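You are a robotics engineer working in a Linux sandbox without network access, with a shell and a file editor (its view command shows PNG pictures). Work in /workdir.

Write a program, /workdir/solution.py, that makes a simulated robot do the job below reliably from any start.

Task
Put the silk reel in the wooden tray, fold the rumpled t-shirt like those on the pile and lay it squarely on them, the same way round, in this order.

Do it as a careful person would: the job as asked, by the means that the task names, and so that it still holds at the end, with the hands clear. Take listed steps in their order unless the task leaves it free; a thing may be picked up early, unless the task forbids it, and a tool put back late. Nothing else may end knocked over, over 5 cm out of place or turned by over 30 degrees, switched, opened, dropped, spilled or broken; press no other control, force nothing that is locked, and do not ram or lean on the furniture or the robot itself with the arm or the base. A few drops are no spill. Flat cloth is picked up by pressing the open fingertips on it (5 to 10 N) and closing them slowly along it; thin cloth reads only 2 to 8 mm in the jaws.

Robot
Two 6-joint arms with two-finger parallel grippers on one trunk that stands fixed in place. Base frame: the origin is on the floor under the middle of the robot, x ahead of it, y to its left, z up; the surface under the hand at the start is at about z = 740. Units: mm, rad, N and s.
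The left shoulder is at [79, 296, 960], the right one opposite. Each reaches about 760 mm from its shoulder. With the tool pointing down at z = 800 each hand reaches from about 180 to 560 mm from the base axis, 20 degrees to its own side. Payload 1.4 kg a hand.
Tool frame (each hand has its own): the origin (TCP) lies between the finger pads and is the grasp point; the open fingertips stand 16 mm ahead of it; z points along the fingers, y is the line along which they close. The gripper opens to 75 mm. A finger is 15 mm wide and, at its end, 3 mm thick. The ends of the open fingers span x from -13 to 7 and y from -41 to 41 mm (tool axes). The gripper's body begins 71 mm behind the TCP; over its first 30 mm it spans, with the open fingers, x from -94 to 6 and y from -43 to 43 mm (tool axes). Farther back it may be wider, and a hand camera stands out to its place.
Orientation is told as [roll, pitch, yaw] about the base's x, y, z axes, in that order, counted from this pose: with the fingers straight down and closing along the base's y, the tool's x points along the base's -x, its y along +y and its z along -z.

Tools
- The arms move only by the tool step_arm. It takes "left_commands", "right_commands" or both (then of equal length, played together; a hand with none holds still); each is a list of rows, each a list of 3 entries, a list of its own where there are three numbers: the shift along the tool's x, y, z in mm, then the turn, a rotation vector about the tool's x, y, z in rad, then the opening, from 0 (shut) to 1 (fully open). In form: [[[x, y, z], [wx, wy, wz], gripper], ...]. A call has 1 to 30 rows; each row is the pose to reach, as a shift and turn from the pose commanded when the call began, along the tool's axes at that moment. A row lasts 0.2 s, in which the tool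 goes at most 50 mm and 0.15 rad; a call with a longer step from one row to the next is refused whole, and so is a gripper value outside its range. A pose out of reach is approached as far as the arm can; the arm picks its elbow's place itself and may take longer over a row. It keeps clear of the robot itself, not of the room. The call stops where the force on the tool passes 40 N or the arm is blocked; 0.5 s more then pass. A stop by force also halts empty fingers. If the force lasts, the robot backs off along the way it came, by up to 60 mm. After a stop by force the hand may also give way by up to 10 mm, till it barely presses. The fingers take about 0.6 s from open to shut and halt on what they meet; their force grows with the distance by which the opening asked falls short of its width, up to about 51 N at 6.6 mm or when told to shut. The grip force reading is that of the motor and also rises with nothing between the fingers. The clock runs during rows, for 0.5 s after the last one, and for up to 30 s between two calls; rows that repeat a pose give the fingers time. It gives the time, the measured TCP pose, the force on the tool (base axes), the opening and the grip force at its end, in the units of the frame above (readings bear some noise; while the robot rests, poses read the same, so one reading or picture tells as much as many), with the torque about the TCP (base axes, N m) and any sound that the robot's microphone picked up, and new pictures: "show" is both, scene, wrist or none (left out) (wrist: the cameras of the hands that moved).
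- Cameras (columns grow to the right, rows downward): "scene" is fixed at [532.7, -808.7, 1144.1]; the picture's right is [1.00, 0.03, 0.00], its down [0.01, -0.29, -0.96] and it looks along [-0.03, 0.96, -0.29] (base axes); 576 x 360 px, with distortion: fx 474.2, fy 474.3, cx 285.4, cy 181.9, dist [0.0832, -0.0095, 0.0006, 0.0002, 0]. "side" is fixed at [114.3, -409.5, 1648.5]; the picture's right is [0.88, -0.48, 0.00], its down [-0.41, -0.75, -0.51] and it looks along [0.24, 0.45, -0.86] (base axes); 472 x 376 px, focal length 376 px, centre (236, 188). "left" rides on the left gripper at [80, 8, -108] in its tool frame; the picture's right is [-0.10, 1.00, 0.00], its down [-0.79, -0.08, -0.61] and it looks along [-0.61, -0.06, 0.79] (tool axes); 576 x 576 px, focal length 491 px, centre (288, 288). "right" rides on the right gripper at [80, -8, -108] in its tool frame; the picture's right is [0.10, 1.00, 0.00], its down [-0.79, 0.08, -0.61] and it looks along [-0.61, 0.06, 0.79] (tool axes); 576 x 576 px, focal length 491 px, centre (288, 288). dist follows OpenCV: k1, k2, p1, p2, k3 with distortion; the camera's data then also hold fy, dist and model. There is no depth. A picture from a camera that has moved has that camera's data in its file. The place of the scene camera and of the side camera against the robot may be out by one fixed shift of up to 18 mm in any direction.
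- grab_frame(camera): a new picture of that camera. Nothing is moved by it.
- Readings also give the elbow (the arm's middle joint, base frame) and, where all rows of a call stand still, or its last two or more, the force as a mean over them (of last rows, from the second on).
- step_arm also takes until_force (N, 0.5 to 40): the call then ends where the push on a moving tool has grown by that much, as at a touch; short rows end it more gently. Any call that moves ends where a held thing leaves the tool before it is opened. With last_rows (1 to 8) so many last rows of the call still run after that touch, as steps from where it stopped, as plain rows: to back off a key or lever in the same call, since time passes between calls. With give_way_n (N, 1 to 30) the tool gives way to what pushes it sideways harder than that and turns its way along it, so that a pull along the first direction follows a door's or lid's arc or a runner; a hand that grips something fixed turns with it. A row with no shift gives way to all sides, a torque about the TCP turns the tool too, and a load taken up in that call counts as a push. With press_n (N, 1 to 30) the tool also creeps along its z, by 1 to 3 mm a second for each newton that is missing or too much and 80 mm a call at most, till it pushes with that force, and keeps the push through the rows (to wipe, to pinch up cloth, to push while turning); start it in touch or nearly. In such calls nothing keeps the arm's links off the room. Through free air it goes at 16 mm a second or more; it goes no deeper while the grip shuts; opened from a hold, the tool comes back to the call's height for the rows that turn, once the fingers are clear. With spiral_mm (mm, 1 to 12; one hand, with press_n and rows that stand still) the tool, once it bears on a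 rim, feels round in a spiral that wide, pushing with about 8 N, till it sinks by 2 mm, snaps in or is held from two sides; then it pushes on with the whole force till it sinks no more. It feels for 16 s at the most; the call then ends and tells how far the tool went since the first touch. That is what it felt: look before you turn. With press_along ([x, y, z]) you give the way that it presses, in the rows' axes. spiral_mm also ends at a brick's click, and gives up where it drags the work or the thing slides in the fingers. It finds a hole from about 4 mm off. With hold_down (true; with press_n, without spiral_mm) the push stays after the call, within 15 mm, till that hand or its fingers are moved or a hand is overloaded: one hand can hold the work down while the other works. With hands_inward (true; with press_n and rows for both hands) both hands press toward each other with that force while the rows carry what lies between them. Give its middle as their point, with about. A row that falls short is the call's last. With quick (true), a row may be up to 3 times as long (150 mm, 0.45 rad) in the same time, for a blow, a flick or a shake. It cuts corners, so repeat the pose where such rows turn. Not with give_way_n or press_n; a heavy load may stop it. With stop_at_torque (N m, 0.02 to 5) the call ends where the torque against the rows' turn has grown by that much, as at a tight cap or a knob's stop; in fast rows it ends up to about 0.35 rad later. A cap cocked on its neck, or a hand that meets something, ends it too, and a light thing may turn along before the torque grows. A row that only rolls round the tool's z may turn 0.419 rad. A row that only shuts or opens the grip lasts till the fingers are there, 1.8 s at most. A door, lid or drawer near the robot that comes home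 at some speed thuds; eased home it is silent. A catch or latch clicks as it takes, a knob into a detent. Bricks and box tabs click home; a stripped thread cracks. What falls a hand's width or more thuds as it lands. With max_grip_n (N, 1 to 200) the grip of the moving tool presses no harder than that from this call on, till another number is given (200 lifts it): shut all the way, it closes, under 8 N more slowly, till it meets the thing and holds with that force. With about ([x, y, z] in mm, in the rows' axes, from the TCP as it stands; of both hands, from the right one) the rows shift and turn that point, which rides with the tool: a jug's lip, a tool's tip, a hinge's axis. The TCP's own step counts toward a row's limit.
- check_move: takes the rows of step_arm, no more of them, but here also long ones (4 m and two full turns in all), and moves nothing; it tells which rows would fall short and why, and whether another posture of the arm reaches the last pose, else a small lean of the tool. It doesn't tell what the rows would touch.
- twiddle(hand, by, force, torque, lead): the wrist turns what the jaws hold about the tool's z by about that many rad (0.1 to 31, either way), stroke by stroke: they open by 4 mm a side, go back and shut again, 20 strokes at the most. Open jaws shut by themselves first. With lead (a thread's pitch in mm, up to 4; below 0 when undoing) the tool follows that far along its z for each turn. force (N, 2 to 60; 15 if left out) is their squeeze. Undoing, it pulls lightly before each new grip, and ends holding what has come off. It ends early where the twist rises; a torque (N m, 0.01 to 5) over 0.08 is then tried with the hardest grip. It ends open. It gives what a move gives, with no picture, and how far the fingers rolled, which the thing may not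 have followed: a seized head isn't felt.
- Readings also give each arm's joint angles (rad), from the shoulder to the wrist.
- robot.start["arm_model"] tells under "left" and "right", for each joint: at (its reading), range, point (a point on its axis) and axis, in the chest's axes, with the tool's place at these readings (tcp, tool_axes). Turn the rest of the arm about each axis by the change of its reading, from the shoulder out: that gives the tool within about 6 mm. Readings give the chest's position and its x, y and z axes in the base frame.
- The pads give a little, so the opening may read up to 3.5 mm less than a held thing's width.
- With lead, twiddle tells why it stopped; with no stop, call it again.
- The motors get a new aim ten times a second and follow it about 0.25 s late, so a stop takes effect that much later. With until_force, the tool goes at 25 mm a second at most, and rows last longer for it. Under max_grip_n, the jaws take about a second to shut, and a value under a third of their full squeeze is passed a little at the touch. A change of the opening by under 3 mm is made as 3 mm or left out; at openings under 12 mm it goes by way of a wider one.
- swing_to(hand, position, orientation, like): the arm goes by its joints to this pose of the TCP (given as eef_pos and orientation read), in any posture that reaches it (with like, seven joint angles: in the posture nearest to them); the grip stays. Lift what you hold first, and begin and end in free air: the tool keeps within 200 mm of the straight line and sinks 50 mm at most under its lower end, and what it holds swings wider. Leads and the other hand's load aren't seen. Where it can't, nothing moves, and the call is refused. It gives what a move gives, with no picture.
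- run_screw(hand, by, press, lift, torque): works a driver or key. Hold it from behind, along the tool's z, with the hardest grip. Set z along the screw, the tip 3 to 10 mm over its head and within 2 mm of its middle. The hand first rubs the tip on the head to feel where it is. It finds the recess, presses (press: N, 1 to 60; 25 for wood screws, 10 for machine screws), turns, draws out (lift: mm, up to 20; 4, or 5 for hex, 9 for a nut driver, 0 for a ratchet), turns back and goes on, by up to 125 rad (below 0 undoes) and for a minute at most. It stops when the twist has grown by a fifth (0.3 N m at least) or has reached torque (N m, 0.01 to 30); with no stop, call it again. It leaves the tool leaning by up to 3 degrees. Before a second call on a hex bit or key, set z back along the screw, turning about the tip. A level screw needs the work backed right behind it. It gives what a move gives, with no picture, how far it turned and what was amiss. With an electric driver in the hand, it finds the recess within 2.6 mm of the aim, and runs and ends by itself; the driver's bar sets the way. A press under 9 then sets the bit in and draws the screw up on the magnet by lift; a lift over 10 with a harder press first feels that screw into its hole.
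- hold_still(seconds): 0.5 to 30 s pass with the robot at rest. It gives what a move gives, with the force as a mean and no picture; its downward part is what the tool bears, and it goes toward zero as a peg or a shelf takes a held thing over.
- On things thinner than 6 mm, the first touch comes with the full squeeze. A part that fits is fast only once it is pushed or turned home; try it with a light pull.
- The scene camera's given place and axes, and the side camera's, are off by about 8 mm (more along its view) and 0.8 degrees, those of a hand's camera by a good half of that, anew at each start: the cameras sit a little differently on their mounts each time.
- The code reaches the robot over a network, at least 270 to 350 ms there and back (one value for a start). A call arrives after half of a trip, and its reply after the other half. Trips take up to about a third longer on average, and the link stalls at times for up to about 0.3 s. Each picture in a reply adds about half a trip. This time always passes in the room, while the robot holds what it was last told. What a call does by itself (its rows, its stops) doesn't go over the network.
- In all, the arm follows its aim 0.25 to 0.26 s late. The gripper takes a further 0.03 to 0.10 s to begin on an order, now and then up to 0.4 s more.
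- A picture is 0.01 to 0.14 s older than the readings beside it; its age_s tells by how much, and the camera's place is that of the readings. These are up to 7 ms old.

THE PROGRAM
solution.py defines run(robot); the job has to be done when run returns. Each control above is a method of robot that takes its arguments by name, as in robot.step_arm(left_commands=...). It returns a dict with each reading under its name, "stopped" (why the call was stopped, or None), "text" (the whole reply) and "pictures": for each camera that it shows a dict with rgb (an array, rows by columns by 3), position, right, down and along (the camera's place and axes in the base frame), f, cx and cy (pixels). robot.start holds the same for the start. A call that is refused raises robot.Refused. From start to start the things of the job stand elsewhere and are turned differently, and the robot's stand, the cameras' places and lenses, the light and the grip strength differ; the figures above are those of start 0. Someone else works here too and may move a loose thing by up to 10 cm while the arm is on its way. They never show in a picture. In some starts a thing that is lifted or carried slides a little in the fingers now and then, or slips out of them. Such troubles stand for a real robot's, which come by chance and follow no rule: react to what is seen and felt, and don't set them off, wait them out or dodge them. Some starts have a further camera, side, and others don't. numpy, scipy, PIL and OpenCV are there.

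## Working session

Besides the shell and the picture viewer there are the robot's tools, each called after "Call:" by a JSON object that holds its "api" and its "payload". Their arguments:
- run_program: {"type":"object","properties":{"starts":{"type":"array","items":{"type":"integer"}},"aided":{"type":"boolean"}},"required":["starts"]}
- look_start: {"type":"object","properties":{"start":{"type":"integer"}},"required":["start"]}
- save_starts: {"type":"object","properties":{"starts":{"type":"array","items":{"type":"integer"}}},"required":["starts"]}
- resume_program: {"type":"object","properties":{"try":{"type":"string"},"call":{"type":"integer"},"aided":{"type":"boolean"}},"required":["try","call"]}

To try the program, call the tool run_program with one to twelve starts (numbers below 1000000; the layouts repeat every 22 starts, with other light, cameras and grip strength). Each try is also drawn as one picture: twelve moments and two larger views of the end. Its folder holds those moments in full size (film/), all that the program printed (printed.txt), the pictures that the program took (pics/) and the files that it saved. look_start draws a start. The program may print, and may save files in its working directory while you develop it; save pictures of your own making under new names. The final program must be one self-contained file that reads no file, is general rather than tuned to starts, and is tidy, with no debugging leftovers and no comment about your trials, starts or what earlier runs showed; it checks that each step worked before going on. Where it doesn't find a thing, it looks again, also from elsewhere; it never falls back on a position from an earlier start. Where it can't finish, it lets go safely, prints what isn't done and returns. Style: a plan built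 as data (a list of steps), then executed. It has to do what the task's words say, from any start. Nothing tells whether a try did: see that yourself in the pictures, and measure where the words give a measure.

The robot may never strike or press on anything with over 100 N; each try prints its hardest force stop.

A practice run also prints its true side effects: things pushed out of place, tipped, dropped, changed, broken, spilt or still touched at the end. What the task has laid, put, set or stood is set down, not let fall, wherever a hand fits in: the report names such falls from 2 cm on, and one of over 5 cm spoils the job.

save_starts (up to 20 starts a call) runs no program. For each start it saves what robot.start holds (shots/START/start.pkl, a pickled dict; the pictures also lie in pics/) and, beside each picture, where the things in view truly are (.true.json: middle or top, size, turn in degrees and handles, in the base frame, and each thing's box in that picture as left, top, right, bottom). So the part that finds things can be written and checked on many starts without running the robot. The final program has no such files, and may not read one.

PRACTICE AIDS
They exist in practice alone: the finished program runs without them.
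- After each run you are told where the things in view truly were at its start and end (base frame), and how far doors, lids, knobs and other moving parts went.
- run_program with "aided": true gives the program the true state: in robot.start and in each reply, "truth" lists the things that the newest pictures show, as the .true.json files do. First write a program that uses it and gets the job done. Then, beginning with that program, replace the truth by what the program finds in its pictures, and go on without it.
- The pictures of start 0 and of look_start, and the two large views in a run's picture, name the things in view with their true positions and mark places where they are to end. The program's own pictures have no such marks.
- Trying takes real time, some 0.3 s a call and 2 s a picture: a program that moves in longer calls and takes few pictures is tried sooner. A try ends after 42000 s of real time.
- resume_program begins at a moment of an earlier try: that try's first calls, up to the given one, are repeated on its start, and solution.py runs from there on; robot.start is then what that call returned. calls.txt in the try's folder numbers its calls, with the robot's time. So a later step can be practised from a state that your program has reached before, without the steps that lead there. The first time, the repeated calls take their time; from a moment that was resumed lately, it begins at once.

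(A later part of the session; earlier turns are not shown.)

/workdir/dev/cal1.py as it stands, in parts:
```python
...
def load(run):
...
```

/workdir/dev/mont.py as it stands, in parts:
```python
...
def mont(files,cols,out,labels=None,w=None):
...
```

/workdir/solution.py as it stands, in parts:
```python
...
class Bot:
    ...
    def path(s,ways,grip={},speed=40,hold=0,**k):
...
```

View /workdir/dev/t.png

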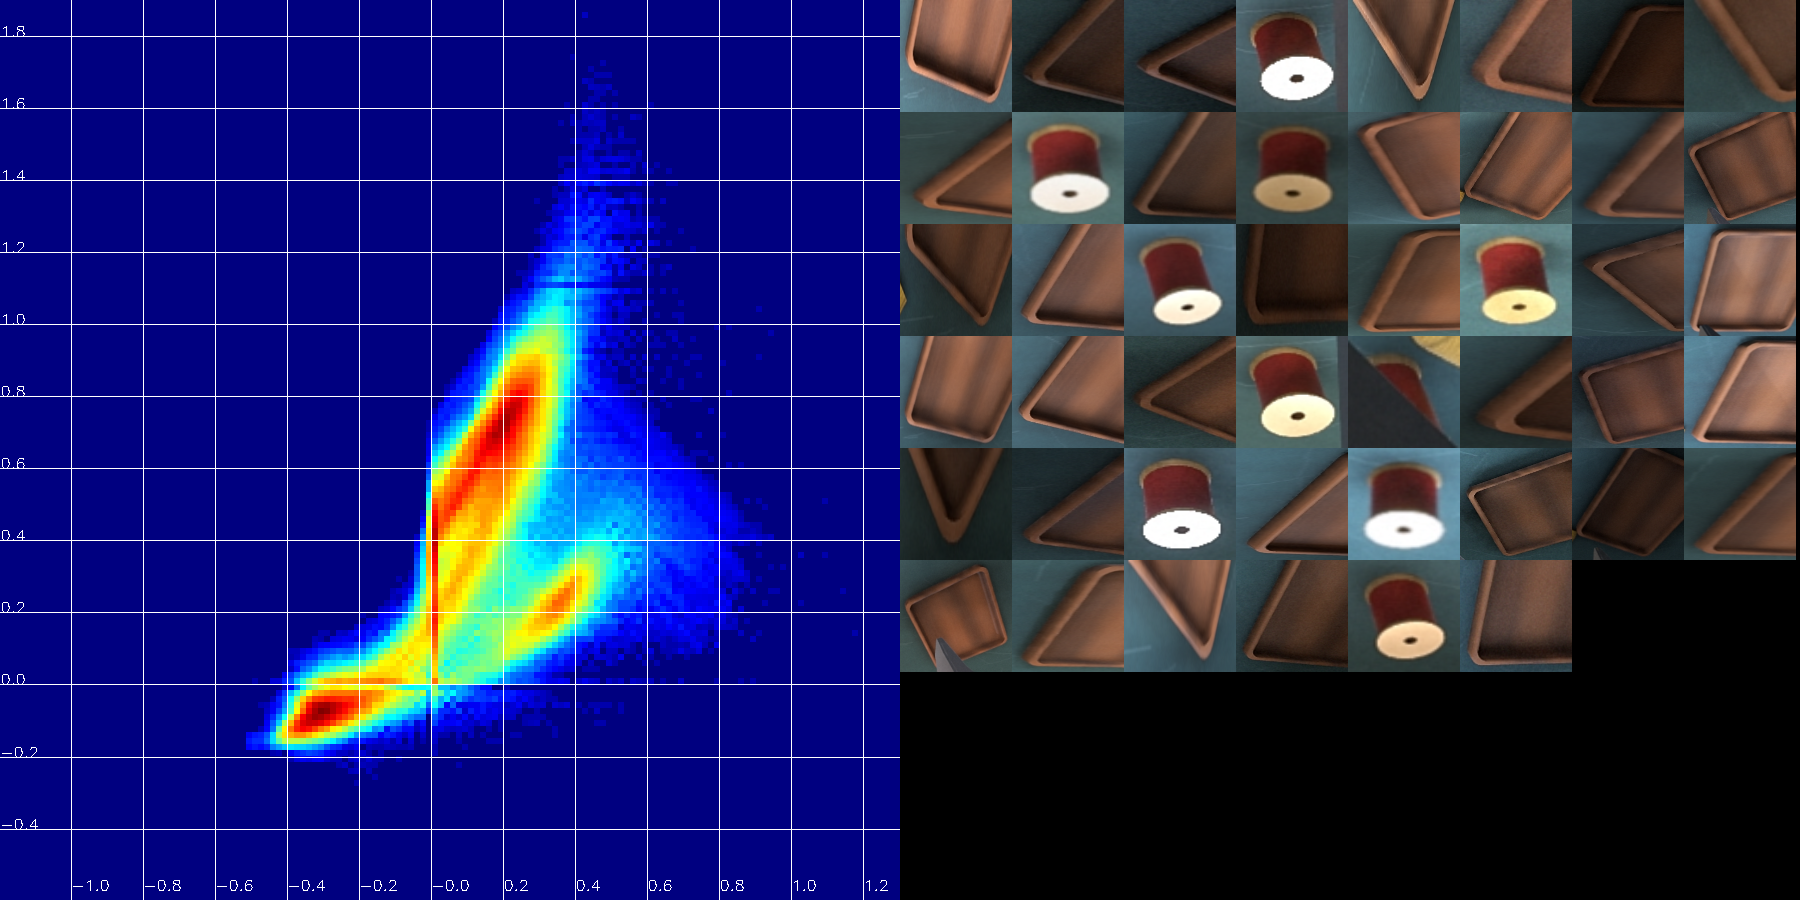

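```bash
mkdir -p /workdir/dev/src; cd /workdir/dev/src; cat > 00_head.py <<'E'
"""Put the silk reel in the tray, fold the t-shirt and lay it on the pile."""
from collections import namedtuple

import cv2
import numpy as np
from scipy.optimize import least_squares
from scipy.spatial.transform import Rotation

cv2.setNumThreads(1)

HANDS = ("left", "right")
SIDE = {"left": 1.0, "right": -1.0}
OTHER = {"left": "right", "right": "left"}
TABLE_Z = 740.0
OPEN = 75.0


class Trouble(Exception):
    """A step cannot be finished."""

E
cat > 10_geometry.py <<'E'

# ---------------------------------------------------------------- geometry and kinematics

Pose = namedtuple("Pose", "p R")
DOWN = np.diag([-1.0, 1.0, -1.0])
TIP = np.array([-2.0, 0.0, 16.0])            # middle between the fingertips, in tool axes
UPPER_ARM, FOREARM = 264.0, np.hypot(245.0, 60.0)
JOINT_LOW = np.array([-2.55, -1.50, 0.06, -1.51, -1.50, -2.03])
JOINT_HIGH = np.array([2.55, 2.02, 3.02, 1.51, 1.50, 2.03])


def rx(a):
    return np.array([[1, 0, 0], [0, np.cos(a), -np.sin(a)], [0, np.sin(a), np.cos(a)]])


def ry(a):
    return np.array([[np.cos(a), 0, np.sin(a)], [0, 1, 0], [-np.sin(a), 0, np.cos(a)]])


def rz(a):
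    return np.array([[np.cos(a), -np.sin(a), 0], [np.sin(a), np.cos(a), 0], [0, 0, 1]])


def rotvec(R):
    return Rotation.from_matrix(R).as_rotvec()


def rotmat(v):
    return Rotation.from_rotvec(v).as_matrix()


def norm(v):
    return float(np.linalg.norm(v))


def unit(v):
    return np.asarray(v, float) / max(norm(v), 1e-9)


def wrap(a):
    return (a + np.pi) % (2 * np.pi) - np.pi


def heading(v):
    return float(np.arctan2(v[1], v[0]))


def direction(a):
    return np.array([np.cos(a), np.sin(a)])


def at_height(xy, h):
    """The point h mm over the table at xy."""
    return np.array([xy[0], xy[1], TABLE_Z + h])


def shoulder(hand):
    return np.array([60.0, 300.0 * SIDE[hand], 960.0])


def azimuth(hand, p):
    return heading(np.asarray(p)[:2] - shoulder(hand)[:2])


def attitude(yaw, tilt=0.0):
    """Fingers down, the camera facing along yaw, then the fingertips swung out that way by tilt."""
    return rz(yaw) @ ry(-tilt) @ DOWN


def shifted(pose, by):
    return Pose(pose.p + by, pose.R)


def raised(pose, h):
    return shifted(pose, np.array([0.0, 0.0, h]))


def blend(a, b, s):
    return Pose(a.p + (b.p - a.p) * s, a.R @ rotmat(rotvec(a.R.T @ b.R) * s))


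def forward(hand, q):
    """The fingertips' pose at joint angles q, with a point on each joint's axis and the axes."""
    p, R = shoulder(hand), np.eye(3)
    points, axes = [], []
    links = (((0, 0, 0), 2, rz(q[0])), ((20, 0, 0), 1, ry(q[1])),
             ((0, 0, UPPER_ARM), 1, ry(q[2] - np.pi / 2)), ((245, 0, 60), 1, ry(q[3] - np.pi / 2)),
             ((0, 0, -74), 0, rx(q[4])), ((0, 0, 0), 2, rz(q[5])))
    for offset, axis, turn in links:
        p = p + R @ offset
        points.append(p)
        axes.append(R[:, axis])
        R = R @ turn
    R = R @ DOWN
    return Pose(p + R @ (TIP + [44.0, 0.0, 166.3]), R), np.array(points), np.array(axes)


def inverse(hand, pose):
    """The joint angles for a fingertip pose; a pose too far away gives a stretched arm."""
    w = pose.p - pose.R @ (TIP + [44.0, 0.0, 166.3]) - shoulder(hand)
    swing = heading(w)
    A = rz(-swing) @ pose.R
    lean = np.arcsin(np.clip(A[1, 2], -1, 1))
    pitch = np.arctan2(-A[0, 2], -A[2, 2])
    G = rx(-lean) @ ry(-pitch) @ A @ DOWN
    r, z = np.hypot(w[0], w[1]) - 20 + 74 * np.sin(pitch), w[2] + 74 * np.cos(pitch)
    bend = np.arccos(np.clip((r * r + z * z - UPPER_ARM ** 2 - FOREARM ** 2) / (2 * UPPER_ARM * FOREARM), -1, 1))
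    lift = np.arctan2(r, z) - np.arctan2(FOREARM * np.sin(bend), UPPER_ARM + FOREARM * np.cos(bend))
    elbow = bend + np.arctan2(60, 245)
    return np.array([swing, lift, elbow, pitch + np.pi - lift - elbow, lean, heading(G[:, 0])])


def reachable(hand, pose, elbow=0.62):
    """Whether the pose lies inside the joint ranges with the elbow still bent."""
    q = inverse(hand, pose)
    return bool(q[2] > elbow and np.all(q > JOINT_LOW) and np.all(q < JOINT_HIGH))


def polar_pose(hand, radius, inward, height, tilt=0.0, roll=0.0):
    """A pose by its distance from the shoulder and by angles in degrees, mirrored for the two hands."""
    swing = -SIDE[hand] * np.radians(inward)
    p = at_height(shoulder(hand)[:2] + radius * direction(swing), height)
    return Pose(p, rz(swing) @ ry(-np.radians(tilt)) @ rz(SIDE[hand] * np.radians(roll)) @ DOWN)

E
cat > 20_views.py <<'E'

# ---------------------------------------------------------------- pictures

CLEAR_OF_GRIPPER = [(0, 0), (575, 0), (575, 290), (450, 165), (385, 165), (385, 380),
                    (205, 380), (205, 165), (130, 165), (0, 300)]
Colours = namedtuple("Colours", "table cloth wood red")


def classify(rgb):
    """Sorts the pixels by colour into green table, yellow cloth, brown wood and red."""
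    r, g, b = cv2.split(cv2.GaussianBlur(rgb, (0, 0), 1.0).astype(np.float32) + 4)
    redness, yellowness = np.log(r / g), np.log(g / b)
    glaring = (g > 245) & (r > 245) & (yellowness > 0.04)
    return Colours(table=(redness < -0.07) & (yellowness < 0.2),
                   cloth=(redness > -0.1) & (yellowness > np.maximum(0.18, 0.1 + 1.25 * redness)) | glaring,
                   wood=(redness > 0.16) & (redness < 0.7) & (yellowness > 0.03) & (yellowness < 1.15 * redness),
                   red=(redness > 0.42) & (yellowness < 0.6 * redness))


class View:
    """A picture from a hand's camera, with the arm's readings at that moment."""

    def __init__(self, arm, picture, reading):
        self.arm, self.rgb = arm, picture["rgb"]
        self.K = np.array([[picture["f"], 0, picture["cx"] - 0.5], [0, picture["f"], picture["cy"] - 0.5], [0, 0, 1]])
        self.q = inverse(arm.hand, reading)
        self.torques = weight_torques(arm.hand, self.q)
        axes = np.column_stack([picture["right"], picture["down"], picture["along"]])
        self.mount = Pose(reading.R.T @ (picture["position"] - reading.p), reading.R.T @ axes)
        self.camera = self.camera_with(arm.errors)

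    def camera_with(self, errors):
        tool = forward(self.arm.hand, bent(self.q, self.torques, errors))[0]
        mount = remounted(self.mount, errors)
        return Pose(tool.p + tool.R @ mount.p, tool.R @ mount.R)

    def rays(self, pixels):
        pixels = np.asarray(pixels, float).reshape(-1, 2)
        return np.column_stack([pixels, np.ones(len(pixels))]) @ np.linalg.inv(self.K).T

    def to_plane(self, pixels, h=0.0):
        """Where the pixels lie if they show something h mm over the table."""
        d = self.rays(pixels) @ self.camera.R.T
        return self.camera.p[:2] + d[:, :2] * ((TABLE_Z + h - self.camera.p[2]) / np.minimum(d[:, 2:], -1e-3))

    def project(self, points):
        u = (np.asarray(points, float).reshape(-1, 3) - self.camera.p) @ self.camera.R @ self.K.T
        return u[:, :2] / np.maximum(u[:, 2:], 1e-3)

    def homography(self, origin, step, h=0.0):
        """From a grid over the table (columns along x, rows along y) to the picture."""
        c = self.camera.p
        return self.K @ self.camera.R.T @ np.array([[step, 0, origin[0] - c[0]], [0, step, origin[1] - c[1]],
                                                    [0, 0, TABLE_Z + h - c[2]]])

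    def warp(self, image, origin, size, step, h=0.0):
        return cv2.warpPerspective(image, self.homography(origin, step, h), size,
                                   flags=cv2.WARP_INVERSE_MAP | cv2.INTER_LINEAR)

    def depths(self, h=0.0):
        """For each pixel, how far ahead of the camera the level h mm over the table lies."""
        a = self.camera.R[2] @ np.linalg.inv(self.K)
        rows, columns = np.ogrid[:self.rgb.shape[0], :self.rgb.shape[1]]
        slope = np.minimum(a[0] * columns + a[1] * rows + a[2], -1e-3)
        return ((TABLE_Z + h - self.camera.p[2]) / slope).astype(np.float32)

E
cat > 30_calib.py <<'E'

# ---------------------------------------------------------------- self-calibration
# An arm's errors: six joint offsets, the give of three joints under the arm's weight,
# and the shift and turn of the camera on its mount.

ERROR_SPREAD = np.array([.008, .008, .008, .04, .04, .04, .001, .001, .003, 4, 4, 6, .005, .005, .005])
USUAL_ERRORS = np.array([0, 0, 0, 0, 0, 0, .0005, .0005, .008, 0, 0, 0, 0, 0, 0])
FINGER_POINTS = np.array([[4.2, -39.4, 16.0], [4.2, 39.4, 16.0]]) - TIP


def weight_torques(hand, q):
    """The torque of the arm's own weight about each joint, in N m."""
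    tool, points, axes = forward(hand, q)
    masses = ((1.2, (points[1] + points[2]) / 2), (1.0, (points[2] + points[3]) / 2),
              (1.4, points[4] + 60 * tool.R[:, 2]))
    torques = np.zeros(6)
    for joint, first in ((1, 0), (2, 1), (3, 2), (4, 2)):
        for mass, centre in masses[first:]:
            lever = centre - points[joint]
            torques[joint] += 9.81e-3 * mass * (lever[0] * axes[joint][1] - lever[1] * axes[joint][0])
    return torques


def bent(q, torques, errors):
    return q + errors[:6] + torques * [0, errors[6], errors[7], errors[8], errors[8], 0]


def remounted(mount, errors):
    return Pose(mount.p + errors[9:12], rotmat(errors[12:15]) @ mount.R)


def find_fingers(views):
    """The open fingers are the colourless part of all pictures: their points, and the mask beside them."""
    colour = np.mean([np.ptp(cv2.GaussianBlur(v.rgb, (0, 0), 0.8), axis=2) for v in views], axis=0)
    expected = (FINGER_POINTS - views[0].mount.p) @ views[0].mount.R @ views[0].K.T
    clear = np.zeros(colour.shape, np.uint8)
    cv2.fillPoly(clear, [np.array(CLEAR_OF_GRIPPER)], 1)
    found = []
    for (u, v), outward in zip((expected[:, :2] / expected[:, 2:]).astype(int), (-1, 1)):
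        window = colour[v - 50:v + 70, u - 75:u + 75]
        level = 0.6 * np.percentile(window[80:], 8) + 0.4 * np.percentile(window[:20], 30)
        dark = cv2.morphologyEx((window < level).astype(np.uint8), cv2.MORPH_OPEN, np.ones((3, 3)))
        labels = cv2.connectedComponents(dark)[1]
        rows, columns = np.nonzero(labels == np.bincount(labels[-1], dark[-1], 1).argmax())
        if not 5 < rows.min() < 95:
            return None, clear
        found.append((u - 75 + columns[rows <= rows.min() + 2].mean(), v - 50.5 + rows.min()))
    if abs(found[1][0] - found[0][0] - 265) > 45:
        return None, clear
    clear[:400] = 1
    for (u, v), outward in zip(found, (-1, 1)):
        outline = [(-10, -8), (8, -8), (55, 52), (260, 250), (-30, 250), (-30, 130), (-22, 30)]
        cv2.fillPoly(clear, [np.array([(u + outward * a, v + b) for a, b in outline], np.int32)], 0)
    return np.array(found), clear


def table_texture(view):
    """The fine grain of the bare table, seen from above at 1 mm a pixel: (grain, mask, origin)."""
    usable = classify(view.rgb).table & (view.arm.clear > 0) & (view.depths() < 560)
    usable = cv2.erode(usable.astype(np.uint8), np.ones((9, 9)))
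    if usable.sum() < 3000:
        return None
    places = view.to_plane(np.argwhere(usable)[::50, ::-1])
    origin = np.floor(places.min(axis=0)) - 30
    size = tuple(int(s) for s in places.max(axis=0) + 30 - origin)
    mask = (view.warp(usable.astype(np.float32), origin, size, 1.0) > 0.99).astype(np.float32)
    shade = view.warp(np.log(view.rgb.mean(axis=2, dtype=np.float32) + 8), origin, size, 1.0) * mask
    fine, coarse = (cv2.GaussianBlur(shade, (0, 0), s) / (cv2.GaussianBlur(mask, (0, 0), s) + 1e-6) for s in (1.2, 4))
    return np.clip(fine - coarse, -0.04, 0.04) * mask, mask.astype(np.uint8), origin


def find_patch(patch, texture, place, radius):
    """Where a patch lies in a table texture, within the radius of a place, or None."""
    grain, mask, origin = texture
    half = patch.shape[0] // 2
    x, y = (place - origin).astype(int)
    if not (0 <= x < mask.shape[1] and 0 <= y < mask.shape[0] and mask[y, x]):
        return None
    x0, y0 = max(x - half - radius, 0), max(y - half - radius, 0)
    score = cv2.matchTemplate(grain[y0:y + half + radius + 1, x0:x + half + radius + 1], patch, cv2.TM_CCORR_NORMED)
    _, best, _, (u, v) = cv2.minMaxLoc(score)
    if best < 0.55 or u in (0, score.shape[1] - 1) or v in (0, score.shape[0] - 1):
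        return None
    fine = [0.5 * (a - c) / min(a - 2 * b + c, -1e-6) for a, b, c in (score[v, u - 1:u + 2], score[v - 1:v + 2, u])]
    score[max(v - 5, 0):v + 6, max(u - 5, 0):u + 6] = 0
    return origin + [x0 + half + u, y0 + half + v] + fine if score.max() < 0.85 * best else None


def match_table(views, radius, half=24):
    """Pairs of rays from two views that meet on one mark of the table: rows of (view, ray, view, ray)."""
    textures = [(i, t) for i, t in enumerate(map(table_texture, views)) if t is not None]
    pairs = []
    for i, (grain, mask, origin) in textures:
        inside = cv2.erode(mask, np.ones((2 * half - 7, 2 * half - 7)))
        marks = cv2.goodFeaturesToTrack(grain, 30, 0.05, 25, mask=inside, blockSize=25)
        for x, y in [] if marks is None else marks[:, 0].astype(int):
            patch, place = grain[y - half:y + half + 1, x - half:x + half + 1], origin + [x, y]
            for j, texture in textures:
                again = find_patch(patch, texture, place, radius) if j != i else None
                if again is not None:
                    pairs.append([i, *views[i].rays(views[i].project(at_height(place, 0)))[0],
                                  j, *views[j].rays(views[j].project(at_height(again, 0)))[0]])
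    return np.array(pairs).reshape(-1, 8)


def calibrate(arms, views):
    """Fits both arms' errors so that all views agree about the table. Returns how many matches agree."""
    own = {hand: [v for v in views if v.arm is arms[hand]] for hand in HANDS}
    fingers = {}
    for hand in HANDS:
        fingers[hand], arms[hand].clear = find_fingers(own[hand])

    def errors_of(x):
        return dict(zip(HANDS, USUAL_ERRORS + x.reshape(2, -1) * ERROR_SPREAD))

    def gaps(x, pairs):
        errors = errors_of(x)
        cameras = [v.camera_with(errors[v.arm.hand]) for v in views]
        p, R = np.array([c.p for c in cameras]), np.array([c.R for c in cameras])
        hits = []
        for half in (pairs[:, :4], pairs[:, 4:]):
            index = half[:, 0].astype(int)
            d = np.einsum("nij,nj->ni", R[index], half[:, 1:])
            hits.append(p[index, :2] + d[:, :2] * (TABLE_Z - p[index, 2:]) / d[:, 2:])
        return hits[0] - hits[1]

    def priors(x):
        terms = [x]
        for hand, errors in errors_of(x).items():
            for view in own[hand][:2]:
                true_tip = forward(hand, bent(view.q, view.torques, errors))[0].p
                terms.append((true_tip - forward(hand, view.q)[0].p) / 8)
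            if fingers[hand] is not None:
                mount = remounted(own[hand][0].mount, errors)
                seen = (FINGER_POINTS - mount.p) @ mount.R @ own[hand][0].K.T
                terms.append((seen[:, :2] / seen[:, 2:] - fingers[hand]).ravel() / 1.5)
        return np.concatenate(terms)

    x = ((np.array([arms[hand].errors for hand in HANDS]) - USUAL_ERRORS) / ERROR_SPREAD).ravel()
    for radius, scales in ((60, (30, 10, 5, 3)), (20, (3, 3))):
        pairs = match_table(views, radius)
        for scale in scales:
            weights = 1 / (3 * np.hypot(1, np.linalg.norm(gaps(x, pairs), axis=1, keepdims=True) / scale))
            x = least_squares(lambda y: np.r_[(gaps(y, pairs) * weights).ravel(), priors(y)], x, max_nfev=3).x
        for hand, errors in errors_of(x).items():
            arms[hand].errors = errors
        for view in views:
            view.camera = view.camera_with(view.arm.errors)
    return int(np.sum(np.linalg.norm(gaps(x, pairs), axis=1) < 4))

E
cat > 40_rig.py <<'E'

# ---------------------------------------------------------------- moving the arms

ROW_TIME = 0.2


class Arm:
    """What is known of one arm. Poses are true fingertip poses unless they are called readings."""

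    def __init__(self, hand):
        self.hand = hand
        self.errors = USUAL_ERRORS.copy()
        self.clear = None
        self.commanded = None
        self.opening = OPEN

    def true_pose(self, reading):
        q = inverse(self.hand, reading)
        return forward(self.hand, bent(q, weight_torques(self.hand, q), self.errors))[0]

    def reading_for(self, pose):
        wanted = q = inverse(self.hand, pose)
        for _ in range(2):
            q = q + wanted - bent(q, weight_torques(self.hand, q), self.errors)
        return forward(self.hand, q)[0]


class Rig:
    """Both arms, moved along calibrated paths."""

    def __init__(self, robot):
        self.robot, self.reply = robot, robot.start
        self.arms = {hand: Arm(hand) for hand in HANDS}
        for hand, arm in self.arms.items():
            arm.commanded = self.reading(hand)
            arm.opening = min(self.width(hand), OPEN) if self.width(hand) > 20 else 0.0

    def reading(self, hand):
        R = Rotation.from_euler("xyz", self.reply[hand + "_orientation"]).as_matrix() @ DOWN
        return Pose(np.array(self.reply[hand + "_eef_pos"]) + R @ TIP, R)

    def pose(self, hand):
        """Where the hand is."""
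        return self.arms[hand].true_pose(self.reading(hand))

    def aim(self, hand):
        """Where the hand was told to be."""
        return self.arms[hand].true_pose(self.arms[hand].commanded)

    def width(self, hand):
        return self.reply[hand + "_gripper_width"]

    def views(self):
        pictures = self.reply.get("pictures") or {}
        return [View(self.arms[hand], pictures[hand], self.reading(hand)) for hand in HANDS if hand in pictures]

    def play(self, tracks, openings=None, **options):
        """Runs one call: a row for each pose of the tracks. Returns why it stopped, if it did."""
        for hand, track in tracks.items():
            arm = self.arms[hand]
            start, rows = arm.commanded, []
            for pose, opening in zip(track, (openings or {}).get(hand, [arm.opening] * len(track))):
                arm.commanded = start if pose is None else arm.reading_for(pose)
                shift = start.R.T @ (arm.commanded.p - arm.commanded.R @ TIP - start.p + start.R @ TIP)
                rows.append([shift.tolist(), rotvec(start.R.T @ arm.commanded.R).tolist(), float(opening / OPEN)])
                arm.opening = opening
            options[hand + "_commands"] = rows
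        self.reply = self.robot.step_arm(**options)
        if self.reply["stopped"]:
            for hand in tracks:
                self.arms[hand].commanded = self.reading(hand)
        return self.reply["stopped"]

    def follow(self, tracks, show="none", **options):
        """Runs tracks of any length, in calls of equal size."""
        count = len(next(iter(tracks.values())))
        parts = np.array_split(np.arange(count), -(-count // 30))
        for part in parts:
            stopped = self.play({hand: [track[i] for i in part] for hand, track in tracks.items()},
                                show=show if part is parts[-1] else "none", **options)
            if stopped:
                return stopped
        return None

    def tracks(self, stages, speed, by_joints=False):
        """Rows through the stages (each a pose for every hand), along lines or by the joints."""
        tracks = {hand: [self.aim(hand)] for hand in stages[0]}
        for stage in stages:
            starts = {hand: tracks[hand][-1] for hand in stage}

            def between(hand, s):
                if not by_joints:
                    return blend(starts[hand], stage[hand], s)
                return forward(hand, (1 - s) * inverse(hand, starts[hand]) + s * inverse(hand, stage[hand]))[0]

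            count = 1
            for hand in stage:
                probes = [between(hand, s) for s in np.linspace(0, 1, 5)]
                for a, b in zip(probes, probes[1:]):
                    rows = max(norm(b.p - a.p) / min(speed * ROW_TIME, 44), norm(rotvec(a.R.T @ b.R)) / 0.135)
                    count = max(count, int(np.ceil(4 * rows)))
            for hand in stage:
                tracks[hand] += [between(hand, (i + 1) / count) for i in range(count)]
        return {hand: track[1:] for hand, track in tracks.items()}

    def move(self, *stages, speed=200, by_joints=False, rest=0, opening=None, **options):
        tracks = self.tracks(stages, speed, by_joints)
        for hand, track in tracks.items():
            track += track[-1:] * rest
            if opening is not None:
                self.arms[hand].opening = opening
        return self.follow(tracks, **options)

    def set_jaws(self, hands, openings, **options):
        """Steps the jaws through the openings while the hands stand still."""
        return self.play({hand: [None] * len(openings) for hand in hands},
                         {hand: list(openings) for hand in hands}, **options)

    def look(self, goals):
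        """Takes the open hands to the poses, through free air, and returns what their cameras show."""
        self.move(goals, by_joints=True, rest=1, opening=OPEN, show="wrist")
        return self.views()

E
cat > 50_map.py <<'E'

# ---------------------------------------------------------------- maps of the table

MAP_ORIGIN, MAP_SIZE, MAP_STEP = np.array([100.0, -760.0]), (400, 760), 2.0


def to_cells(xy):
    return (np.asarray(xy, float)[..., :2] - MAP_ORIGIN) / MAP_STEP


def to_places(cells):
    return np.asarray(cells, float) * MAP_STEP + MAP_ORIGIN


def disc(radius):
    size = 2 * int(round(radius / MAP_STEP)) + 1
    return cv2.getStructuringElement(cv2.MORPH_ELLIPSE, (size, size))


def painted(outline):
    mask = np.zeros(MAP_SIZE[::-1], np.uint8)
    cv2.fillPoly(mask, [np.round(to_cells(outline)).astype(np.int32)], 1)
    return mask


def outlines(mask):
    """The outer outlines of a mask's patches, the largest first."""
    found = cv2.findContours(mask.astype(np.uint8), cv2.RETR_EXTERNAL, cv2.CHAIN_APPROX_NONE)[0]
    return [to_places(c[:, 0]) for c in sorted(found, key=cv2.contourArea, reverse=True)]


def area(outline):
    return cv2.contourArea(np.asarray(outline, np.float32))


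class TableMap:
    """Several views merged as seen from above, for things h mm over the table."""

    def __init__(self, views, h=2.0):
        votes = np.zeros(MAP_SIZE[::-1] + (4,), np.float32)
        self.rgb = np.zeros(MAP_SIZE[::-1] + (3,), np.uint8)
        best = np.zeros(MAP_SIZE[::-1], np.float32)
        for view in views:
            depths = view.depths(h)
            weight = view.arm.clear * (depths < 900) * (300 / depths) ** 3
            weight[[0, -1]] = weight[:, [0, -1]] = 0
            layers = np.dstack(classify(view.rgb)) * weight[..., None]
            seen = view.warp(layers.astype(np.float32), MAP_ORIGIN, MAP_SIZE, MAP_STEP, h)
            votes += seen
            total = seen.sum(axis=2)
            self.rgb[total > best] = view.warp(view.rgb, MAP_ORIGIN, MAP_SIZE, MAP_STEP, h)[total > best]
            best = np.maximum(best, total)
        self.seen = best > 0
        winner = votes.argmax(axis=2)
        self.table, self.cloth, self.wood, self.red = (self.seen & (winner == k) for k in range(4))

E
cat > ../harness.py <<'E'

# ---- development harness
import os, re, time, pickle, sys
np.set_printoptions(precision=1, suppress=True, linewidth=200)
RUN = os.path.basename(os.getcwd())
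_m = re.search(r'start(\d+)', RUN)
START = int(_m.group(1)) if _m else 0
_log = open('log.txt', 'a')
def log(*a):
    print(*a, file=_log, flush=True)
class Tap:
    def __init__(s, robot):
        s.r = robot; s.start = robot.start; s.Refused = robot.Refused; s.n = 0; s.truth = robot.start.get('truth'); s.f = open('rec.pkl', 'wb')
        s.keep('start', {}, robot.start)
    def keep(s, name, k, r):
        c = dict(r); c.pop('text', None)
        c['pictures'] = {n: {**p, 'rgb': cv2.imencode('.png', p['rgb'], [cv2.IMWRITE_PNG_COMPRESSION, 1])[1]} for n, p in (r.get('pictures') or {}).items()}
        pickle.dump((name, k, c), s.f); s.f.flush()
    def __getattr__(s, name):
        def call(**k):
            t = time.time(); r = getattr(s.r, name)(**k); s.n += 1
            s.keep(name, k, r)
            if r.get('truth'): s.truth = r['truth']
            extra = [l for l in r['text'].split('\n') if not l.startswith(('t:', 'left', 'right', 'chest', 'taken'))]
            hs = ' '.join('%s %s w%.1f F%s' % (h[0], np.array(r[h + '_eef_pos']), r[h + '_gripper_width'], np.array(r[h + '_force'])) for h in HANDS if h + '_commands' in k)
            log(s.n, name, 'real %.0f' % (time.time() - t), 't', r.get('t'), hs, r.get('stopped') or '', extra or '')
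            return r
        return call
    def thing(s, name):
        return [t for t in s.truth or [] if t['name'].startswith(name) and 'centre' in t]
    def snap(s, label, cams=('side',)):
        for c in cams:
            if c not in s.start['pictures']: c = 'scene'
            im = s.grab_frame(camera=c)['pictures'][c]['rgb'][..., ::-1]
            cv2.imwrite('s_%03d_%s_%s.jpg' % (s.n, label, c), im)
        for t in s.thing('rumpled'): log('   TRUTH', label, {k: v for k, v in t.items() if k not in ('name', 'box')})
def save_map(tap, m, label, lines=(), points=()):
    im = np.ascontiguousarray(m.rgb[..., ::-1])
    for l in lines: cv2.polylines(im, [np.round(to_cells(l)).astype(np.int32)], True, (255, 0, 255), 1)
    for p in points: cv2.drawMarker(im, tuple(int(v) for v in np.round(to_cells(p))), (255, 0, 0), 0, 8, 1)
    cv2.imwrite('m_%03d_%s.png' % (tap.n, label), im.transpose(1, 0, 2)[::-1, ::-1])

E
cat > ../build.sh <<'E'
#!/bin/bash
# usage: build.sh [experiment files...]; without any, the final program
cd /workdir/dev
if [ $# -eq 0 ]; then cat src/*.py > ../solution.py; else cat src/*.py harness.py "$@" > ../solution.py; fi
python3 -c "import ast;ast.parse(open('/workdir/solution.py').read())"
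E
chmod +x ../build.sh; cd ..; cat > tcal.py <<'E'
import glob,pickle,time,sys
exec(''.join(open(f).read() for f in sorted(glob.glob('/workdir/dev/src/*.py'))))
np.set_printoptions(precision=2,suppress=True,linewidth=170)
class Fake: pass
for run in ['005_start2','005_start3','005_start9','005_start37']:
    R=pickle.load(open(f'/workdir/runs/{run}/rec.pkl','rb'))
    f=Fake();f.start=R[0][2];rig=Rig(f);V=[]
    for i in (0,1,2,4,5,10,11,12,13,14):
        rig.reply=R[i][2];V+=rig.views()
    t=time.time();n=calibrate(rig.arms,V);print(run,n,time.time()-t)
    for h in HANDS: print(rig.arms[h].errors*np.r_[[100]*6,[1000]*3,[1]*3,[100]*3],find_fingers([v for v in V if v.arm.hand==h])[0].ravel(),rig.pose(h).p-rig.reading(h).p)
    m=TableMap(V);im=np.ascontiguousarray(m.rgb[...,::-1])
    for o in outlines(m.cloth)[:2]: cv2.polylines(im,[to_cells(o).astype('i4')],True,(0,0,255))
    for t in R[0][2]['truth']:
        for p in t.get('own_corners',[]): cv2.drawMarker(im,tuple(int(round(v)) for v in to_cells(p)),(255,0,255),0,8)
    cv2.imwrite(f'/workdir/dev/t_{run}.png',im.transpose(1,0,2)[::-1,::-1])
sys.path.insert(0,'/workdir/dev');from mont import mont
mont(glob.glob('/workdir/dev/t_005*.png')+[V[0].rgb[:400,:,::-1]*V[0].arm.clear[:400,:,None],V[1].rgb[:400,:,::-1]*V[1].arm.clear[:400,:,None]],2,'/workdir/dev/t.png')
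E
python3 tcal.py
```

```text
005_start2 820 3.225416660308838
[-3.67 -1.68 -0.34 -3.49  1.52  3.79  1.26  0.68  8.9  -6.75 -2.61 -3.11  0.04 -0.86  0.07] [155.8  220.5  427.75 197.5 ] [  8.41 -14.08   1.02]
[-2.82 -0.25 -0.32  4.93 -2.56  1.88  1.18  0.34  5.12  0.58 -0.87 -8.88 -0.38 -0.95 -0.11] [162.29 204.5  421.71 227.5 ] [ -1.9  -20.85  -0.03]
005_start3 620 2.9939515590667725
[ 0.23 -1.36  0.6  -6.07  2.59 -7.16  1.08  1.16  8.57  1.96  3.91 -4.76  0.12 -0.52 -0.44] [139.8  236.5  405.61 216.5 ] [14.85  7.15 -2.25]
[ 0.16 -0.49 -0.59 -6.47  3.97  6.06  0.73  0.58 11.8  -4.17  2.6  -4.42  0.47  0.68 -0.22] [148.25 205.5  417.13 230.5 ] [12.55 15.57 -2.86]
005_start9 551 3.0108745098114014
[ 0.18 -0.99  0.54 -2.09  1.36  3.04  0.98  1.14 11.36 -1.21  0.29 -0.72  0.42 -0.13  0.16] [148.8 239.5 420.  217.5] [ 1.73  2.06 -2.54]
[ 2.52 -0.85 -0.05 -2.68 -4.27  2.38  1.02  0.57  9.07  6.96  1.83 -8.06  1.03 -0.33  0.27] [160.62 225.5  414.42 248.5 ] [ 5.27  5.59 -0.62]
005_start37 936 3.0976483821868896
[ 0.61 -1.05  1.3  -2.43  3.91  5.03  1.04  1.55  6.85  8.29  4.65 -9.43  0.04 -0.48 -0.19] [145.  248.5 398.1 227.5] [-0.36  7.87 -4.  ]
[ 1.37 -0.51 -0.08 -3.52  2.86  8.56  0.92  0.92 12.88  1.98  3.45  1.54  0.56 -1.08 -0.02] [144.25 224.5  415.08 248.5 ] [ 4.09 12.4  -4.11]
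```

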